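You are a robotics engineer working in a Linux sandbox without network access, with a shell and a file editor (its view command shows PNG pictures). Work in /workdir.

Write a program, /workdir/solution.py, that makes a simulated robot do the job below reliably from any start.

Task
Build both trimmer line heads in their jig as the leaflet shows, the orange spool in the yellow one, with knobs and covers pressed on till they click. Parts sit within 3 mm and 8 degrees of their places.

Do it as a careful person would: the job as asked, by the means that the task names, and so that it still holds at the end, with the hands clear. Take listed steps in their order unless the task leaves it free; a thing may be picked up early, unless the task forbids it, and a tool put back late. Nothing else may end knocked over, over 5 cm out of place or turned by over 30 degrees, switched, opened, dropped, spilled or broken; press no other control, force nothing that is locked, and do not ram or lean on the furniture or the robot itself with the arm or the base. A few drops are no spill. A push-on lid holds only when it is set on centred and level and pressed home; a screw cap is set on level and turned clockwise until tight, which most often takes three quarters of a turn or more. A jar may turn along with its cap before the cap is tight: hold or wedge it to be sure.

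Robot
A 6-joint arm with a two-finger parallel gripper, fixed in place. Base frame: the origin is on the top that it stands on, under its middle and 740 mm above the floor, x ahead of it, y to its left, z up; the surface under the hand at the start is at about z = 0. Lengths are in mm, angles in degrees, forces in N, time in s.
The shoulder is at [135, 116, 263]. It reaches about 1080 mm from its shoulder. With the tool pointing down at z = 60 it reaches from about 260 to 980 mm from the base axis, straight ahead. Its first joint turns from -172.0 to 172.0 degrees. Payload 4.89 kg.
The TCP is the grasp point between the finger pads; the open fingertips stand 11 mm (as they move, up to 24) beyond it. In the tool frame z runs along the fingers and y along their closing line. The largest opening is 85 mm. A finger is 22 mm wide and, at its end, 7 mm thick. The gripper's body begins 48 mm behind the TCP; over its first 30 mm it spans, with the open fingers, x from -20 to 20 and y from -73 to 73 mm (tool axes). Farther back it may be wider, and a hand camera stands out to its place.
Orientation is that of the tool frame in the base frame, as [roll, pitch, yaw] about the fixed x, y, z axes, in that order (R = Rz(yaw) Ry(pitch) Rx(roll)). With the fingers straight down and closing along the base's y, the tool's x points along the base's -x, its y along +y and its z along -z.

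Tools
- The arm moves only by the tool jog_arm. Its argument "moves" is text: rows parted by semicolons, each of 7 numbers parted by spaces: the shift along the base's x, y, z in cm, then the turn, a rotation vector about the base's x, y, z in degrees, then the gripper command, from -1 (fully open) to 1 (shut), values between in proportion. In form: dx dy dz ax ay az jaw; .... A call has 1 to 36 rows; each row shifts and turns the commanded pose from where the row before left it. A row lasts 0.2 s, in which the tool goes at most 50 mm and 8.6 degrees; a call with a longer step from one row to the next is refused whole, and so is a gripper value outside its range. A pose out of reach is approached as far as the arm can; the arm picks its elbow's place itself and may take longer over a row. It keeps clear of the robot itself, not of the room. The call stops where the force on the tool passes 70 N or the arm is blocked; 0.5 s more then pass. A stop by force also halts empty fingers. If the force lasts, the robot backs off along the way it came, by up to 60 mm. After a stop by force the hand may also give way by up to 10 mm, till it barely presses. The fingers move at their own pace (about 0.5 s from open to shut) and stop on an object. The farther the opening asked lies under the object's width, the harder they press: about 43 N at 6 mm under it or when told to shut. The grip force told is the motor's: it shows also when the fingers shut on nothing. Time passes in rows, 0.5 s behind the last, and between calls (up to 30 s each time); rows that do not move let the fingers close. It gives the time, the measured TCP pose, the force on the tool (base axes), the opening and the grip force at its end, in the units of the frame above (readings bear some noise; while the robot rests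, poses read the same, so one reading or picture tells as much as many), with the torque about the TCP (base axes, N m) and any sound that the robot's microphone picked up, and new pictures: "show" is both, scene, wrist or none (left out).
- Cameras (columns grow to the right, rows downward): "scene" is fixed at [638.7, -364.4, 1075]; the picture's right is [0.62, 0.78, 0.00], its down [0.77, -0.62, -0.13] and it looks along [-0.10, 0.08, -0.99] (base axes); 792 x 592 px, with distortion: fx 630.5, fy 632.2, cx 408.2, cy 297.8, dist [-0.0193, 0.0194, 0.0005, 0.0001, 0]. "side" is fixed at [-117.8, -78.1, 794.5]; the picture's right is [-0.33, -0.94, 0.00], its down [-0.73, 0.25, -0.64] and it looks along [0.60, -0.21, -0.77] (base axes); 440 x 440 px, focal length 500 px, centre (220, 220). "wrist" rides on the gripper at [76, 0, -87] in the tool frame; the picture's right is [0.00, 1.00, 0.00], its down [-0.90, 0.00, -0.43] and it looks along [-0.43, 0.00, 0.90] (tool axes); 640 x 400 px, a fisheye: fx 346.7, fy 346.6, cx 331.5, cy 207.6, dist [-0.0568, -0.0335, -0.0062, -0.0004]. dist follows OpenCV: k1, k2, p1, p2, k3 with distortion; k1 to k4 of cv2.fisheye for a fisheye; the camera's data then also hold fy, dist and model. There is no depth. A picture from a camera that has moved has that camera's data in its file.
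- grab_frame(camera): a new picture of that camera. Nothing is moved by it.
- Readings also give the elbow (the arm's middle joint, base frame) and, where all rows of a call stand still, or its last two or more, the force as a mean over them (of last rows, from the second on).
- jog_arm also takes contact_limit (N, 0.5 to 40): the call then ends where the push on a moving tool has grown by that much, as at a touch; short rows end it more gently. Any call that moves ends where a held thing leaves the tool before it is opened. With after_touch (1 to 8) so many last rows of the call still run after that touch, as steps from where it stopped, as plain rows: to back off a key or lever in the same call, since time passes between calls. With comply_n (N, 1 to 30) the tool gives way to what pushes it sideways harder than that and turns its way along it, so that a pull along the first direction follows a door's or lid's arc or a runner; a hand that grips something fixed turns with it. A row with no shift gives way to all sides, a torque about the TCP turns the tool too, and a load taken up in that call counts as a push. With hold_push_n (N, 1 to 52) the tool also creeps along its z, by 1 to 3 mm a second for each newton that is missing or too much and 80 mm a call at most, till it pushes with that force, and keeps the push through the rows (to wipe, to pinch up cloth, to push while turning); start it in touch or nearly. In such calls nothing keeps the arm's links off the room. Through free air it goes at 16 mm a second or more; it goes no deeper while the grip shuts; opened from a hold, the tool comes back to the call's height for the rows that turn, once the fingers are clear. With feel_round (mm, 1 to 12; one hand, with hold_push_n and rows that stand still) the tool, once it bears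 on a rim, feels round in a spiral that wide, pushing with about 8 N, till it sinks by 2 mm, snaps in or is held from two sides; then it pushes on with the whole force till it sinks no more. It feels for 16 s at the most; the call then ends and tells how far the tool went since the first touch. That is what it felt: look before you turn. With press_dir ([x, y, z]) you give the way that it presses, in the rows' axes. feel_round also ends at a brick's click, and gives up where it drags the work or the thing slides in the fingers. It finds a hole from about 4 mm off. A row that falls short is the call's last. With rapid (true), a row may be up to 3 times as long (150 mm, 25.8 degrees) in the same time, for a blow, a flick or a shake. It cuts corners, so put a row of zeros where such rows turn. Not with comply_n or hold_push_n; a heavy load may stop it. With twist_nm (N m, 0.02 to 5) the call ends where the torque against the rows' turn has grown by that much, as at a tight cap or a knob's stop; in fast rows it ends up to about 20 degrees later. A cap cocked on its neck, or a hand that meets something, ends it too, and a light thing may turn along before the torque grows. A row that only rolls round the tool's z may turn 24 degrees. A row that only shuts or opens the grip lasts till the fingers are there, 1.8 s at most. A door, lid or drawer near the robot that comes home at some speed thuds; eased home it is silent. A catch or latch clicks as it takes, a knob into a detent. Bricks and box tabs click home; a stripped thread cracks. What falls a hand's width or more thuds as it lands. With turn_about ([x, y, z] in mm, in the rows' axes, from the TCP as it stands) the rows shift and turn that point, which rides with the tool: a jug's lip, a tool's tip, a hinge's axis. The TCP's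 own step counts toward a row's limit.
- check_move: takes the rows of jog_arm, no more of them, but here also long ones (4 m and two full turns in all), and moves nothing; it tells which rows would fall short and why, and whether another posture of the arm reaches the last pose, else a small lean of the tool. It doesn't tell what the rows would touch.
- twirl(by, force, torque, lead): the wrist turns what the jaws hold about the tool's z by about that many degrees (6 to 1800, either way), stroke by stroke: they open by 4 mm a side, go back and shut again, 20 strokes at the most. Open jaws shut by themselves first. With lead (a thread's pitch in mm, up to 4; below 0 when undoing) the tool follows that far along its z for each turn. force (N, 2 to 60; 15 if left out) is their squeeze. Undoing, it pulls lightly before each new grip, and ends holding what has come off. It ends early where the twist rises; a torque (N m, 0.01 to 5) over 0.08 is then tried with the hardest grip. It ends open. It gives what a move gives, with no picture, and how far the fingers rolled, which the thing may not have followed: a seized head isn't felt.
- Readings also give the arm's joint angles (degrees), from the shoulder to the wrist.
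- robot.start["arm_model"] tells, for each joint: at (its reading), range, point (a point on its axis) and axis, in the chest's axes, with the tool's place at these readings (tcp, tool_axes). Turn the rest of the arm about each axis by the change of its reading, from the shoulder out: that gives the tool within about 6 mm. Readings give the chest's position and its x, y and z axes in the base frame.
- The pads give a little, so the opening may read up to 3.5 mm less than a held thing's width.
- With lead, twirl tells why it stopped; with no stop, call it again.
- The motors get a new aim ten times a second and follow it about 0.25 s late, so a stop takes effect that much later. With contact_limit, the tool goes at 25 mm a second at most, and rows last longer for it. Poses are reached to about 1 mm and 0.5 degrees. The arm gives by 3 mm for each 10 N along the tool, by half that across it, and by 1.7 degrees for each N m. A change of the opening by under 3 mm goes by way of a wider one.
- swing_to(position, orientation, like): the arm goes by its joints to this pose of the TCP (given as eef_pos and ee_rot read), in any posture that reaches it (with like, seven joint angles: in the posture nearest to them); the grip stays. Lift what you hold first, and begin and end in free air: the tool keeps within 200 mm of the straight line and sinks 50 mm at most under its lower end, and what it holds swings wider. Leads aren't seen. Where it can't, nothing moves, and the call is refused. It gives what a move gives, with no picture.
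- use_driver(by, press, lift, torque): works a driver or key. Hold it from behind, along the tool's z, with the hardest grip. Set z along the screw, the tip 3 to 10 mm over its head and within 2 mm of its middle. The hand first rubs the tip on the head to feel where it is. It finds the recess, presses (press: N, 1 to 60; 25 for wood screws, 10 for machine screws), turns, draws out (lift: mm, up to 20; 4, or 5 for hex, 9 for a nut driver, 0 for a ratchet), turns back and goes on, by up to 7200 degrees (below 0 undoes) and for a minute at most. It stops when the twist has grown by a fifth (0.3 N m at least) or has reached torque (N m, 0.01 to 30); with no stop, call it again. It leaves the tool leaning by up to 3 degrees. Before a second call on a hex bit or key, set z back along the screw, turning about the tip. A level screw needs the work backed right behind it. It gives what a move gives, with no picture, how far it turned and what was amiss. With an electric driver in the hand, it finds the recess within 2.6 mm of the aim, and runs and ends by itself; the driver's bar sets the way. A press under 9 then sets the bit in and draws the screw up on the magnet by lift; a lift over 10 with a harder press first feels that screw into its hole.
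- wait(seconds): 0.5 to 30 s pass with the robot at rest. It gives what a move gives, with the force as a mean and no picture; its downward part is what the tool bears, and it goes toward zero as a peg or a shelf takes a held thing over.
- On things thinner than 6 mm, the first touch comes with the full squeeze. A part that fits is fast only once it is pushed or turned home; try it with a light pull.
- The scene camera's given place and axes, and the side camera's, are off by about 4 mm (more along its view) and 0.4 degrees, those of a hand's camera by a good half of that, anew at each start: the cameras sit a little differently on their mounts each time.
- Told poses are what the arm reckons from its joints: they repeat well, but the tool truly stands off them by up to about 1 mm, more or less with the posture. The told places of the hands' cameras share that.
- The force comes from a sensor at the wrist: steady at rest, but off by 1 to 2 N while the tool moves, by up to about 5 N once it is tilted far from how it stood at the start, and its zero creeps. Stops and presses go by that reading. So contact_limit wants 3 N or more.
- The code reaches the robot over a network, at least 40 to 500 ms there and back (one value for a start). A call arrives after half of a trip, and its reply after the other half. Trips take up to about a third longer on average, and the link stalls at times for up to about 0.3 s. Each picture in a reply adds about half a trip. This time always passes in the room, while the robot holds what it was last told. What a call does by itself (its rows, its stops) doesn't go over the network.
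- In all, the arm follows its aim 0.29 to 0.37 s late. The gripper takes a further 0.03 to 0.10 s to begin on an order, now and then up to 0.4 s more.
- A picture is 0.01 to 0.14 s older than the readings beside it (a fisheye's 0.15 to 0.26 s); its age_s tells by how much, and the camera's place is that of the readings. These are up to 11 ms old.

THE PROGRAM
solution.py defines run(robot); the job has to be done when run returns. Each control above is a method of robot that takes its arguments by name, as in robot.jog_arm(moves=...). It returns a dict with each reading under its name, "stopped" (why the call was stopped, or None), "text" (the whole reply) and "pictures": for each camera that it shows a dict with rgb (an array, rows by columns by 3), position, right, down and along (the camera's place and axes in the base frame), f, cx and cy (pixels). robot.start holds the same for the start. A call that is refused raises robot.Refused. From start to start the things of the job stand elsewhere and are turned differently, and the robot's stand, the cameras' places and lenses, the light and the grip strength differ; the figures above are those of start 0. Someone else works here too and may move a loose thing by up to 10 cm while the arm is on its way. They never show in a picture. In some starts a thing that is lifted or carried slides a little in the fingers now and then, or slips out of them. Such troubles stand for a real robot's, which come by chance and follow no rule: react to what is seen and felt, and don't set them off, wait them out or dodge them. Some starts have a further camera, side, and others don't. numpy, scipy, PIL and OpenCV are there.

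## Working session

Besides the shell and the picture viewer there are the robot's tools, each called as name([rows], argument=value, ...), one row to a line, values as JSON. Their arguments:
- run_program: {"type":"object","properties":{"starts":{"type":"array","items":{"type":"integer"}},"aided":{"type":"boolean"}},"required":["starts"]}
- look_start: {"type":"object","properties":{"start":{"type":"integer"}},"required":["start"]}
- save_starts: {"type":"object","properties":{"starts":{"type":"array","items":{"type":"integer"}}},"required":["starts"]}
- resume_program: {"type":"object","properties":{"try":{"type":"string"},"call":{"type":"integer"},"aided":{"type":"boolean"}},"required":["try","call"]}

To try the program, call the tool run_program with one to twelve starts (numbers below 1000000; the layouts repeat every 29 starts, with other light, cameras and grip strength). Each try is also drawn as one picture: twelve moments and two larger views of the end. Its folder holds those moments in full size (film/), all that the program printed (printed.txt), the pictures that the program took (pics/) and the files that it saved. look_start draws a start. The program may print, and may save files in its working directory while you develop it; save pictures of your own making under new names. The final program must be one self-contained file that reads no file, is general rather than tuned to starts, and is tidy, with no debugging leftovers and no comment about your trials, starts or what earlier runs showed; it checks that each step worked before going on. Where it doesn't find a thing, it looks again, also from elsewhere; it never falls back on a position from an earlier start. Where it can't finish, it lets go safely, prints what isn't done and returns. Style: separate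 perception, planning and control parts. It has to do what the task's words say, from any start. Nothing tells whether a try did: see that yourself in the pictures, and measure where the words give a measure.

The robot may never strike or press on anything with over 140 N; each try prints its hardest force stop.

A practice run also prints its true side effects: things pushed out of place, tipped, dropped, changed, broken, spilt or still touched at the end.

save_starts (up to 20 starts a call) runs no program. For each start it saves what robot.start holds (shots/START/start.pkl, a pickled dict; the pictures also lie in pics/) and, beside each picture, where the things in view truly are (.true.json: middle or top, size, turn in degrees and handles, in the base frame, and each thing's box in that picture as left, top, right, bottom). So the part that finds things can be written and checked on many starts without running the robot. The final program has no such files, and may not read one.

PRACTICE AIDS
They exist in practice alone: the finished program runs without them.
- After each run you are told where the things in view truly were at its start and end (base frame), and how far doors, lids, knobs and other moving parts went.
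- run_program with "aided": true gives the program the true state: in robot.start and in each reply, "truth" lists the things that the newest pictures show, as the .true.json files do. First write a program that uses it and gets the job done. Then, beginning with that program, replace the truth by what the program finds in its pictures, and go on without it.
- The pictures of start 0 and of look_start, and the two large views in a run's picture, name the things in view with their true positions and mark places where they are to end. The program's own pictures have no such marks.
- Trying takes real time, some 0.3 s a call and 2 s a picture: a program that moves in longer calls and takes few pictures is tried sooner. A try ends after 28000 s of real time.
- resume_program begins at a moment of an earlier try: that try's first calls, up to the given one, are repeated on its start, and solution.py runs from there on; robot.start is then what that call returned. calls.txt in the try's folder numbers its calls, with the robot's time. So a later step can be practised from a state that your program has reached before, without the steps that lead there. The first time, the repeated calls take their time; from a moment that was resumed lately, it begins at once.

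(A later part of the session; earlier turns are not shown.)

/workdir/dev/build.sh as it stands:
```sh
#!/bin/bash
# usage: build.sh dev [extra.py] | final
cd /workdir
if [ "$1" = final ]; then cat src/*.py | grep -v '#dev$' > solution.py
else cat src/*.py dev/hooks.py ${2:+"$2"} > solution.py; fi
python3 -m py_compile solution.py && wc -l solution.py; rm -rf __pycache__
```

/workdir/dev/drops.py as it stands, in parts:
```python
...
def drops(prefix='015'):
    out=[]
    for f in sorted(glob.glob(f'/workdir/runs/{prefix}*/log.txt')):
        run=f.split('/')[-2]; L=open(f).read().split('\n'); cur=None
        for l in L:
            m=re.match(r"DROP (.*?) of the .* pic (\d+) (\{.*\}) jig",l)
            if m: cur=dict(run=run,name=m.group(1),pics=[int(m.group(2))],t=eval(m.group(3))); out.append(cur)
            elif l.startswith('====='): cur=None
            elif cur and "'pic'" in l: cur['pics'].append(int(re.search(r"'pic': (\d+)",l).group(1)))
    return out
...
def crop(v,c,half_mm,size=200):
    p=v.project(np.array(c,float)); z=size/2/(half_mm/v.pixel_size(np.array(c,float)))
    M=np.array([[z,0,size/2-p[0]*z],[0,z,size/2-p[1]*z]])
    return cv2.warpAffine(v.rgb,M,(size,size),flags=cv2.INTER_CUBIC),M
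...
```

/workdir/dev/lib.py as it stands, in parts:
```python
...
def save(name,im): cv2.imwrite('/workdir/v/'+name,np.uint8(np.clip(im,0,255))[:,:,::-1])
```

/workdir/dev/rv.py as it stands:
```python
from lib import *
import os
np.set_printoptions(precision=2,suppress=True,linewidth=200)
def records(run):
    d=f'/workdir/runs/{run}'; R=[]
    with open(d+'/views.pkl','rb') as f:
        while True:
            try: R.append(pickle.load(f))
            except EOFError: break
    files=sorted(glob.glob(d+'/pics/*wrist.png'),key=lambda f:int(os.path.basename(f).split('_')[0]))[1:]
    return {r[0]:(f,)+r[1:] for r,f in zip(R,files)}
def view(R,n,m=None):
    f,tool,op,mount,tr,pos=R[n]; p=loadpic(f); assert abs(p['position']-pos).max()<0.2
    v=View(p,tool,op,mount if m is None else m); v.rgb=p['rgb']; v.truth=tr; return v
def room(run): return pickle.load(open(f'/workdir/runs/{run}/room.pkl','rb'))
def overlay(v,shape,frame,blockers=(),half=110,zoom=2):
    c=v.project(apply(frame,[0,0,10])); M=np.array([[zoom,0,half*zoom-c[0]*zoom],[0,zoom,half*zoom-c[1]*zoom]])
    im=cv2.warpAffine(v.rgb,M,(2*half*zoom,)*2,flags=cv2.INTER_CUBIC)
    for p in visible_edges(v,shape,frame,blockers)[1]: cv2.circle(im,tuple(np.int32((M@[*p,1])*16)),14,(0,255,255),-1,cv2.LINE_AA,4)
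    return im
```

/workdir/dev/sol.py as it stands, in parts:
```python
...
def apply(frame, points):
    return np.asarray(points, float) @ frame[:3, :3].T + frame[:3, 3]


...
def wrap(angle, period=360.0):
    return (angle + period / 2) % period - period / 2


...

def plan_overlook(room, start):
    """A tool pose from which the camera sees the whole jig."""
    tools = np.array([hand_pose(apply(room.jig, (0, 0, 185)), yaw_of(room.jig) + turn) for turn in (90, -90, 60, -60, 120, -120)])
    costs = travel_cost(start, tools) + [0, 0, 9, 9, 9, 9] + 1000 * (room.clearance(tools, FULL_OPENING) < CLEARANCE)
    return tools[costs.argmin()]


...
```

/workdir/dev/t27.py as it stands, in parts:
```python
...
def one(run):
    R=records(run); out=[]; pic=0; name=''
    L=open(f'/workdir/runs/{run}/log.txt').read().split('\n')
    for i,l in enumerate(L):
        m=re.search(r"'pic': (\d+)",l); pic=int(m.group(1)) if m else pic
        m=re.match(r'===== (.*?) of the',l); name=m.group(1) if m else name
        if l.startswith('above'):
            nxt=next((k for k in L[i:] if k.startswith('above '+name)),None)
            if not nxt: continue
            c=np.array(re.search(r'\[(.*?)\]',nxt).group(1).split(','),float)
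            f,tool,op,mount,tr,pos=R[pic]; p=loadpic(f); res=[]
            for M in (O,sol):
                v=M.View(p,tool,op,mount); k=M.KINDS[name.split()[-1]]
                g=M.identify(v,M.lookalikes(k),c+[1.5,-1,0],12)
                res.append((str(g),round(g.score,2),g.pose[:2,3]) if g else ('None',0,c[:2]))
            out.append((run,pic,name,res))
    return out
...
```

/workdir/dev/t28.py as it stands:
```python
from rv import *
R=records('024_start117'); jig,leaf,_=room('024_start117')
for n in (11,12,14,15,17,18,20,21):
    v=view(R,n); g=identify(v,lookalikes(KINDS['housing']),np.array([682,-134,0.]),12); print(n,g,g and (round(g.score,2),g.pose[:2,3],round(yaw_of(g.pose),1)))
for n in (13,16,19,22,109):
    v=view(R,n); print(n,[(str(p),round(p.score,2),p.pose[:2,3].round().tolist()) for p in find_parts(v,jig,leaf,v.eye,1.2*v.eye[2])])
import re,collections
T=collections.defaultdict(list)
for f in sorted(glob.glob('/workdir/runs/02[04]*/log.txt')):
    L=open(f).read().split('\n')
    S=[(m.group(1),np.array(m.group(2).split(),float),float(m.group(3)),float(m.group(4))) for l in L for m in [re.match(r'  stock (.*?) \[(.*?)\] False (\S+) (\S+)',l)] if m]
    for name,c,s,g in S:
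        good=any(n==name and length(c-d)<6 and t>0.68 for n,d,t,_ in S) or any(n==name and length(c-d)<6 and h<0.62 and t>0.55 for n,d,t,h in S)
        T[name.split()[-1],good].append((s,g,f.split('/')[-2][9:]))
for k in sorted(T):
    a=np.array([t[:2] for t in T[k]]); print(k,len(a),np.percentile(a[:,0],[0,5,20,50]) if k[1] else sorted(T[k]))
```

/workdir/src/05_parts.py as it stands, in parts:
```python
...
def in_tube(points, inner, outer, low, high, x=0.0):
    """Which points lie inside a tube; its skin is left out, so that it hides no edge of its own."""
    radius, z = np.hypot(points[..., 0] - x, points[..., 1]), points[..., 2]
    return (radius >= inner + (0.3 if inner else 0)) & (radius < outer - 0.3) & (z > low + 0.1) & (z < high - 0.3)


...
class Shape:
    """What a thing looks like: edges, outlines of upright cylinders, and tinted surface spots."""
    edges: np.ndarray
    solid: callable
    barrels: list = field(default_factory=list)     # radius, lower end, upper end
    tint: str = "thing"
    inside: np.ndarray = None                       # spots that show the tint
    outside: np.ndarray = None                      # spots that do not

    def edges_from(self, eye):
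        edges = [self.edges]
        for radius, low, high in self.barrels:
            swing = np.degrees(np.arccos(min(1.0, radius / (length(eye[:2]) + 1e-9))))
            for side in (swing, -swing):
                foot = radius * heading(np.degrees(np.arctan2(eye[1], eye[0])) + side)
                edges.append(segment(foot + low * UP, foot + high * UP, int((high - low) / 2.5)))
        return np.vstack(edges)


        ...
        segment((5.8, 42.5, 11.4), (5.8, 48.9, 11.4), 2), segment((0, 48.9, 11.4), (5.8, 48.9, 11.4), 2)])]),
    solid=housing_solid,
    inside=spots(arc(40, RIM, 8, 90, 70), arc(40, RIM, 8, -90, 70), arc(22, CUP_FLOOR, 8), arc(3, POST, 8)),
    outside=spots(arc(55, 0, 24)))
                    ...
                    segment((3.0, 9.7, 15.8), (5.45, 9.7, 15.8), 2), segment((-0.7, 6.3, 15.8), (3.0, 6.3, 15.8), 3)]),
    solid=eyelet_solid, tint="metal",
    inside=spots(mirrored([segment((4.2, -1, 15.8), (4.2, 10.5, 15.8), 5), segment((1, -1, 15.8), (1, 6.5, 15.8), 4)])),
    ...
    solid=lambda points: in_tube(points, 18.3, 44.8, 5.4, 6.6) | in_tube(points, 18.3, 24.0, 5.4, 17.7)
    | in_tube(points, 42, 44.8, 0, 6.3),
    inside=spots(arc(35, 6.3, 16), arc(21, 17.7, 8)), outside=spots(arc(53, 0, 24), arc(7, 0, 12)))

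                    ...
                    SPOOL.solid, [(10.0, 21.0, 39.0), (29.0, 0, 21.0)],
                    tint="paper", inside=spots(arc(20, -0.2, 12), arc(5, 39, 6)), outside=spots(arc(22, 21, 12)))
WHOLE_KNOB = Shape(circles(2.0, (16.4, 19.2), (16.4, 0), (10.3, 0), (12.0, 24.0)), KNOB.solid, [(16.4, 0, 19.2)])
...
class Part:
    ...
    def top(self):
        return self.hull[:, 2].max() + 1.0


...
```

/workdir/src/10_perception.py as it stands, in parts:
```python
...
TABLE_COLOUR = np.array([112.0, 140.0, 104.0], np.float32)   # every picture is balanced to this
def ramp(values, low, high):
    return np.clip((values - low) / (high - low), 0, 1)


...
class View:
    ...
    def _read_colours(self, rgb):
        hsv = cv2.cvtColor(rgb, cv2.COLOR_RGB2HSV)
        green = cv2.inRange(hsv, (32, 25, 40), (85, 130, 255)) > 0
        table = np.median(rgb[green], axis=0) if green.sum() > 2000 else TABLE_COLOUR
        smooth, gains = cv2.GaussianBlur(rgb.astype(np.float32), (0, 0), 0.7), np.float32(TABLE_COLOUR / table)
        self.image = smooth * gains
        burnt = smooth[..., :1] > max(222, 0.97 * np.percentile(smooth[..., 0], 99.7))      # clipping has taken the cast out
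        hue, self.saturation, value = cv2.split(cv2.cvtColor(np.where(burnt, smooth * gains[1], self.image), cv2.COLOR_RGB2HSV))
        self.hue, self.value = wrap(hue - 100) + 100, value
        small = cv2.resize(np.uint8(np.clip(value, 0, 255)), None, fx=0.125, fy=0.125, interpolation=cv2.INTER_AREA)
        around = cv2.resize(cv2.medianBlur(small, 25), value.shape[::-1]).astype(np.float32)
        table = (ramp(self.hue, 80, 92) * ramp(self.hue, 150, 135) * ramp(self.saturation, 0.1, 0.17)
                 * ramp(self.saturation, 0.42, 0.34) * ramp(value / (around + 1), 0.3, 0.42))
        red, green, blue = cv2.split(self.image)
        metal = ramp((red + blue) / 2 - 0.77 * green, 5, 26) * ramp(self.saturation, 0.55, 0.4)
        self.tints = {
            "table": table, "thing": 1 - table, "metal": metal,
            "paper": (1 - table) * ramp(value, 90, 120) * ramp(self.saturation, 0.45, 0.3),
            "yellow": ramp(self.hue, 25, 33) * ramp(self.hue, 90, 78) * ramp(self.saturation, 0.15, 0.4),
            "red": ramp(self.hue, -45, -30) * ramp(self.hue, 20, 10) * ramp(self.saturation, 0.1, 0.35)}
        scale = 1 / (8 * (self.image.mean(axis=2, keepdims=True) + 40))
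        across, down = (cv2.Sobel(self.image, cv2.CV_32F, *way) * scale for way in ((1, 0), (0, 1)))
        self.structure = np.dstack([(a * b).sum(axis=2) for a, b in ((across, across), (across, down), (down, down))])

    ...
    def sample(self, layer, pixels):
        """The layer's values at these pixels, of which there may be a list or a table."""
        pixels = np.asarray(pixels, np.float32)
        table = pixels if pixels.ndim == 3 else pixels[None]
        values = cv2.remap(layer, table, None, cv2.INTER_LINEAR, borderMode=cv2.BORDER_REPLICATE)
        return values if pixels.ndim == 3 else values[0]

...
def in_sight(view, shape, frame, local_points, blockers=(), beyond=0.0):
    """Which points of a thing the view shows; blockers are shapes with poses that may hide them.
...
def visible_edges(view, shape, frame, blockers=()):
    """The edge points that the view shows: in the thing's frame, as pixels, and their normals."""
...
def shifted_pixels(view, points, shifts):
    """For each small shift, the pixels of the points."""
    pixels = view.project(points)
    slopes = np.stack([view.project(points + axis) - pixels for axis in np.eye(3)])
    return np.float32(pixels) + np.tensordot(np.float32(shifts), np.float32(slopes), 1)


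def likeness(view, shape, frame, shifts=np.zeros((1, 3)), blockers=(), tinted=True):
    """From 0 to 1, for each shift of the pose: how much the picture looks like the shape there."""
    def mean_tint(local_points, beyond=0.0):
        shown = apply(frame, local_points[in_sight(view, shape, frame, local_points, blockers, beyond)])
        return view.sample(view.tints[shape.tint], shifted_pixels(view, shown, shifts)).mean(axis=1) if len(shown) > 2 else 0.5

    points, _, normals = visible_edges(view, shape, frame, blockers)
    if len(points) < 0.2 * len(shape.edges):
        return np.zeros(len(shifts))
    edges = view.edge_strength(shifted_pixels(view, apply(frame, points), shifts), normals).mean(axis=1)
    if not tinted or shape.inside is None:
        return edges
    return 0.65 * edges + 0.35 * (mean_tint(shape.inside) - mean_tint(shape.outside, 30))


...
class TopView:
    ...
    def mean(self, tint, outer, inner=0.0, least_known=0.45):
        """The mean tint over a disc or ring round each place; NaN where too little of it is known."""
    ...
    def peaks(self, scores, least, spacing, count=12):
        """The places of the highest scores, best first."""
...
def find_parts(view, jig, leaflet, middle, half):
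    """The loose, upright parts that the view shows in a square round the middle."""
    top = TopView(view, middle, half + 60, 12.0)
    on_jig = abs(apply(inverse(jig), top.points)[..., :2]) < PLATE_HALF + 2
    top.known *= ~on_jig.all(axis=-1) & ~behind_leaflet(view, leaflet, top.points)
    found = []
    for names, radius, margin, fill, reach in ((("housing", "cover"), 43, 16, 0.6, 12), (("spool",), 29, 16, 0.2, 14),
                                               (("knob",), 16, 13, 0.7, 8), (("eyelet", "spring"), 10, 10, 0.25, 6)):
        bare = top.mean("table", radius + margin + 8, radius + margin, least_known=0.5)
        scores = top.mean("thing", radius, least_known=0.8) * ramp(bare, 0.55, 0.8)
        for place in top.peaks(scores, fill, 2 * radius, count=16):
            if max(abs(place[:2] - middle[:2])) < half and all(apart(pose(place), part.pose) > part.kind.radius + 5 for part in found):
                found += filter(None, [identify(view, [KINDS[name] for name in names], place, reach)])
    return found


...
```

```bash
cd /workdir && python3 - <<'E'
p='src/10_perception.py'; s=open(p).read()
old=s[s.index("        smooth, gains = "):s.index("        scale = 1 / (8")]
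new='''        smooth = cv2.GaussianBlur(rgb.astype(np.float32), (0, 0), 0.7)
        self.image = smooth * np.float32(TABLE_COLOUR / table)
        hue, saturation, value = cv2.split(cv2.cvtColor(self.image, cv2.COLOR_RGB2HSV))
        hue = wrap(hue - 100) + 100
        small = cv2.resize(np.uint8(np.clip(value, 0, 255)), None, fx=0.125, fy=0.125, interpolation=cv2.INTER_AREA)
        around = cv2.resize(cv2.medianBlur(small, 25), value.shape[::-1]).astype(np.float32)
        table = (ramp(hue, 80, 92) * ramp(hue, 150, 135) * ramp(saturation, 0.1, 0.17)
                 * ramp(saturation, 0.42, 0.34) * ramp(value / (around + 1), 0.3, 0.42))
        # Where the picture is burnt out, yellow plastic looks just like the table.
        glare = table * (smooth[..., 0] > max(222, 0.97 * np.percentile(smooth[..., 0], 99.7)))
        self.hue, self.saturation, self.value = np.where(glare > 0, np.float32(60), hue), saturation, value
        red, green, blue = cv2.split(self.image)
        self.tints = {
            "table": table, "thing": 1 - table, "glare": glare, "plastic": 1 - table + glare,
            "metal": ramp((red + blue) / 2 - 0.77 * green, 5, 26) * ramp(saturation, 0.55, 0.4),
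            "paper": (1 - table) * ramp(value, 90, 120) * ramp(saturation, 0.45, 0.3),
            "yellow": ramp(hue, 25, 33) * ramp(hue, 90, 78) * ramp(saturation, 0.15, 0.4),
            "red": ramp(hue, -45, -30) * ramp(hue, 20, 10) * ramp(saturation, 0.1, 0.35)}
'''
s=s.replace(old,new)
old=s[s.index("    def mean_tint(local_points"):s.index("    points, _, normals = visible_edges(view, shape, frame, blockers)\n    if len(points) < 0.2")]
new='''    def mean_tint(tint, local_points, beyond=0.0):
        shown = apply(frame, local_points[in_sight(view, shape, frame, local_points, blockers, beyond)])
        return view.sample(view.tints[tint], shifted_pixels(view, shown, shifts)).mean(axis=1) if len(shown) > 2 else 0.5

'''
s=s.replace(old,new)
s=s.replace("0.35 * (mean_tint(shape.inside) - mean_tint(shape.outside, 30))","0.35 * (mean_tint(shape.tints[0], shape.inside) - mean_tint(shape.tints[1], shape.outside, 30))")
s=s.replace('"glare": glare, ','')
old=s[s.index("    for names, radius, margin, fill, reach in"):s.index("        for place in top.peaks(scores, fill")]
new='''    for names, tint, radius, margin, fill, reach in (
            (("housing", "cover"), "plastic", 43, 16, 0.6, 12), (("spool",), "thing", 29, 16, 0.2, 14),
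            (("knob",), "thing", 16, 13, 0.7, 8), (("eyelet", "spring"), "thing", 10, 10, 0.25, 6)):
        bare = top.mean("table", radius + margin + 8, radius + margin, least_known=0.5)
        scores = top.mean(tint, radius, least_known=0.8) * ramp(bare, 0.55, 0.8)
'''
s=s.replace(old,new)
open(p,'w').write(s)
p='src/05_parts.py'; s=open(p).read()
s=s.replace('''    tint: str = "thing"
    inside: np.ndarray = None                       # spots that show the tint
    outside: np.ndarray = None                      # spots that do not
''','''    tints: tuple = ("thing", "thing")
    inside: np.ndarray = None                       # spots that show the first tint
    outside: np.ndarray = None                      # spots that do not show the second
''')
s=s.replace('solid=housing_solid,\n','solid=housing_solid, tints=("plastic", "thing"),\n')
s=s.replace('solid=eyelet_solid, tint="metal",','solid=eyelet_solid, tints=("metal", "metal"),')
s=s.replace('''    | in_tube(points, 42, 44.8, 0, 6.3),
''','''    | in_tube(points, 42, 44.8, 0, 6.3), tints=("plastic", "thing"),
''')
s=s.replace('tint="paper", inside','tints=("paper", "paper"), inside')
open(p,'w').write(s)
E
grep -n "\.tint\b\|tint=" src/*.py; cd dev; python3 t28.py | head -14;  time python3 t33.py 026 024_start117; python3 t27.py 026 024 | tail -42
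```

```text
11 yellow housing (0.72, array([ 680.78, -135.18]), np.float64(164.7))
12 yellow housing (0.72, array([ 680.69, -135.06]), np.float64(164.8))
14 yellow housing (0.72, array([ 680.98, -135.31]), np.float64(164.6))
15 yellow housing (0.72, array([ 680.67, -135.1 ]), np.float64(164.7))
17 yellow housing (0.71, array([ 680.97, -134.99]), np.float64(164.7))
18 yellow housing (0.71, array([ 680.56, -135.04]), np.float64(164.6))
20 yellow housing (0.72, array([ 680.91, -135.16]), np.float64(164.7))
21 yellow housing (0.72, array([ 680.77, -135.27]), np.float64(164.7))
13 [('yellow housing', 0.7, [682.0, -134.0]), ('orange spool', 0.73, [775.0, -279.0])]
16 [('red housing', 0.76, [374.0, -149.0]), ('yellow housing', 0.74, [681.0, -135.0]), ('yellow cover', 0.66, [516.0, -118.0])]
19 [('yellow housing', 0.68, [681.0, -135.0]), ('yellow cover', 0.61, [516.0, -118.0]), ('red housing', 0.78, [374.0, -150.0])]
22 [('yellow cover', 0.62, [516.0, -117.0]), ('orange spool', 0.76, [774.0, -280.0])]
109 [('yellow cover', 0.62, [515.0, -118.0])]
('cover', False) 1 [(0.59, 0.88, '113')]
lost ('orange spool', 0.64, [559.0, 28.0]) 0 026_start121 51
lost ('yellow housing', 0.62, [520.0, -147.0]) 147 024_start117 55
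lost ('yellow housing', 0.65, [549.0, -149.0]) 133 024_start117 141
new ('green spool', 0.51, [525.0, -524.0]) 1 026_start126 75
new ('yellow cover', 0.61, [516.0, -118.0]) 2 024_start117 19
new ('yellow cover', 0.62, [520.0, -119.0]) 4 024_start117 24
new ('yellow cover', 0.65, [526.0, -130.0]) 14 024_start117 141
new ('yellow cover', 0.65, [587.0, -14.0]) 0 026_start126 54
new ('yellow cover', 0.65, [588.0, -14.0]) 1 026_start126 83
new ('yellow cover', 0.66, [485.0, -423.0]) 1 026_start122 47
new ('yellow cover', 0.66, [485.0, -423.0]) 1 026_start122 76
new ('yellow cover', 0.66, [516.0, -119.0]) 1 024_start117 72
new ('yellow cover', 0.66, [516.0, -118.0]) 2 024_start117 16
new ('yellow cover', 0.66, [516.0, -118.0]) 2 024_start117 146
new ('yellow cover', 0.66, [587.0, -14.0]) 0 026_start126 1
new ('yellow cover', 0.66, [587.0, -14.0]) 0 026_start126 66
new ('yellow cover', 0.67, [485.0, -423.0]) 1 026_start122 33
new ('yellow cover', 0.67, [485.0, -423.0]) 1 026_start122 39
new ('yellow cover', 0.67, [485.0, -423.0]) 1 026_start122 58
new ('yellow cover', 0.67, [486.0, -423.0]) 0 026_start122 88
new ('yellow cover', 0.68, [485.0, -422.0]) 1 026_start122 64
new ('yellow cover', 0.68, [516.0, -119.0]) 1 024_start117 15
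new ('yellow cover', 0.68, [516.0, -118.0]) 2 024_start117 36
new ('yellow cover', 0.69, [485.0, -423.0]) 1 026_start122 18
new ('yellow cover', 0.69, [516.0, -119.0]) 1 024_start117 12
new ('yellow cover', 0.69, [516.0, -119.0]) 1 024_start117 18
new ('yellow cover', 0.69, [516.0, -119.0]) 1 024_start117 21
new ('yellow cover', 0.69, [516.0, -118.0]) 2 024_start117 43
new ('yellow cover', 0.69, [517.0, -118.0]) 2 024_start117 55
new ('yellow cover', 0.7, [516.0, -119.0]) 1 026_start117 1
new ('yellow cover', 0.7, [517.0, -119.0]) 1 024_start117 104
new ('yellow cover', 0.71, [516.0, -119.0]) 1 024_start117 1
new ('yellow housing', 0.71, [458.0, -366.0]) 1 026_start126 1
new ('yellow housing', 0.71, [681.0, -135.0]) 1 024_start117 18
new ('yellow housing', 0.72, [681.0, -135.0]) 1 024_start117 12
new ('yellow housing', 0.72, [681.0, -135.0]) 1 024_start117 15
new ('yellow housing', 0.72, [681.0, -135.0]) 1 024_start117 21
new ('yellow housing', 0.73, [681.0, -135.0]) 1 024_start117 24
new ('yellow housing', 0.74, [790.0, -155.0]) 111 024_start117 27
026_start117 11 yellow housing ('None', 0) ('yellow housing', 0.72) 0.0
026_start117 94 yellow cover ('None', 0) ('yellow cover', 0.69) 0.0
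026_start118 77 green spool ('green spool', 0.58) ('green spool', 0.61) 0.0
026_start122 95 yellow cover ('yellow cover', 0.69) ('yellow cover', 0.75) 0.0
026_start122 98 yellow cover ('yellow cover', 0.72) ('yellow cover', 0.76) 0.0
026_start123 88 green spool ('green spool', 0.58) ('green spool', 0.61) 0.0
026_start124 91 yellow cover ('yellow cover', 0.74) ('yellow cover', 0.78) 0.1
026_start125 92 yellow cover ('yellow cover', 0.75) ('yellow cover', 0.8) 0.0
026_start126 74 green spool ('None', 0) ('green spool', 0.54) 0.8
026_start126 75 green spool ('None', 0) ('green spool', 0.51) 0.2
026_start126 77 green spool ('None', 0) ('green spool', 0.58) 0.6
026_start127 10 yellow housing ('yellow housing', 0.74) ('yellow housing', 0.79) 0.0
026_start127 76 green spool ('None', 0) ('green spool', 0.55) 0.5
026_start127 79 green spool ('green spool', 0.58) ('green spool', 0.61) 0.0
024_start110 107 yellow cover ('yellow cover', 0.73) ('yellow cover', 0.78) 0.0
024_start111 101 yellow cover ('yellow cover', 0.75) ('yellow cover', 0.78) 0.0
024_start112 11 yellow housing ('yellow housing', 0.71) ('yellow housing', 0.75) 0.0
024_start112 77 green spool ('green spool', 0.61) ('green spool', 0.64) 0.0
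024_start113 13 yellow housing ('yellow housing', 0.74) ('yellow housing', 0.81) 0.0
024_start113 95 yellow cover ('yellow cover', 0.67) ('yellow cover', 0.79) 0.1
024_start114 15 yellow housing ('yellow housing', 0.79) ('yellow housing', 0.84) 0.0
024_start116 12 yellow housing ('yellow housing', 0.76) ('yellow housing', 0.83) 0.0
024_start117 26 yellow housing ('None', 0) ('yellow housing', 0.71) 0.2
024_start117 27 yellow housing ('None', 0) ('yellow housing', 0.74) 0.0
024_start47 101 yellow cover ('yellow cover', 0.63) ('yellow cover', 0.69) 0.0
eyelet [array([0.63, 0.79, 0.84]), array([0.63, 0.79, 0.84])]
green spool [array([0.58, 0.59, 0.71]), array([0.51, 0.57, 0.7 ])]
knob [array([0.84, 0.85, 0.89]), array([0.84, 0.85, 0.89])]
orange spool [array([0.73, 0.76, 0.84]), array([0.73, 0.76, 0.84])]
red cover [array([0.76, 0.76, 0.78]), array([0.76, 0.76, 0.78])]
red housing [array([0.67, 0.78, 0.81]), array([0.67, 0.78, 0.81])]
spring [array([0.55, 0.75, 0.82]), array([0.55, 0.75, 0.82])]
yellow cover [array([0.63, 0.69, 0.74]), array([0.69, 0.7 , 0.77])]
yellow housing [array([0.71, 0.73, 0.79]), array([0.71, 0.73, 0.81])]
real	6m24.069s
user	11m2.769s
sys	0m10.211s
```

```bash
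cd /workdir/dev && cat > t34.py <<'E'
# the jig as seen before the first spool, and at the very end
from drops import *
rows=[]
for run in sys.argv[1:]:
    R=records(run); jig,_,_=room(run); pic=0; want=False; got={}
    for l in open(f'/workdir/runs/{run}/log.txt'):
        m=re.search(r"'pic': (\d+)",l); pic=int(m.group(1)) if m else pic
        if l.startswith('====='): step=l[6:].strip()
        if l.startswith('overlook'): got[step]=pic
    ims=[]
    for n in (got['orange spool of the yellow head'],got['yellow cover of the yellow head'],max(R)):
        im,_=crop(view(R,n),apply(jig,(0,0,25)),135,420); im=im[110:310].copy(); cv2.putText(im,f'{run} {n}',(2,14),0,0.5,(255,255,255),1); ims.append(im)
    rows.append(np.hstack(ims))
save('a.png',np.vstack(rows))
E
python3 t34.py 026_start124 026_start126 024_start47 024_start111 024_start115
```

```text
(no output)
```

View /workdir/v/a.png

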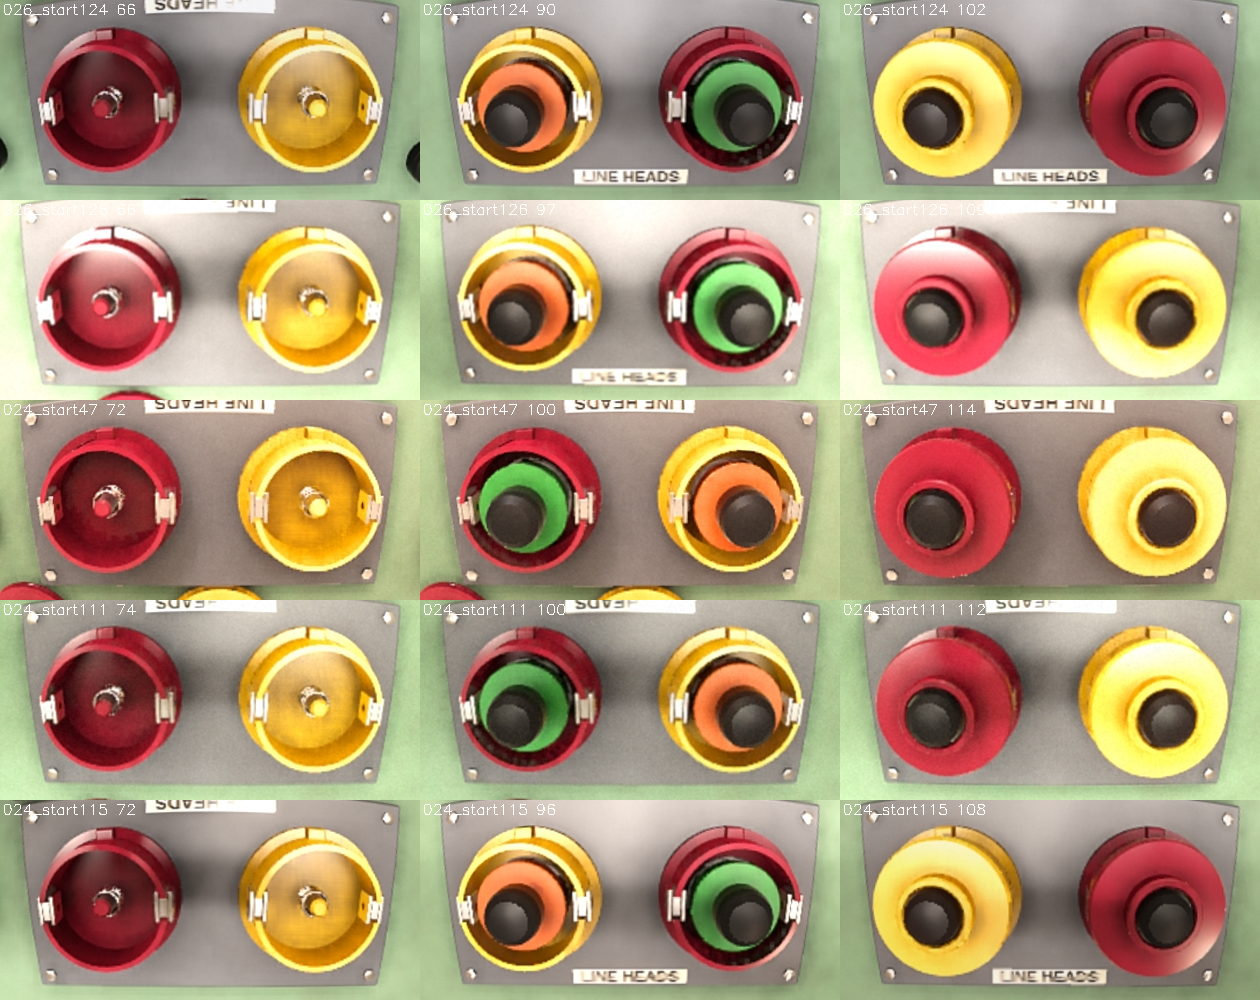

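```bash
cd /workdir && dev/build.sh dev
```

```text
1892 solution.py
```

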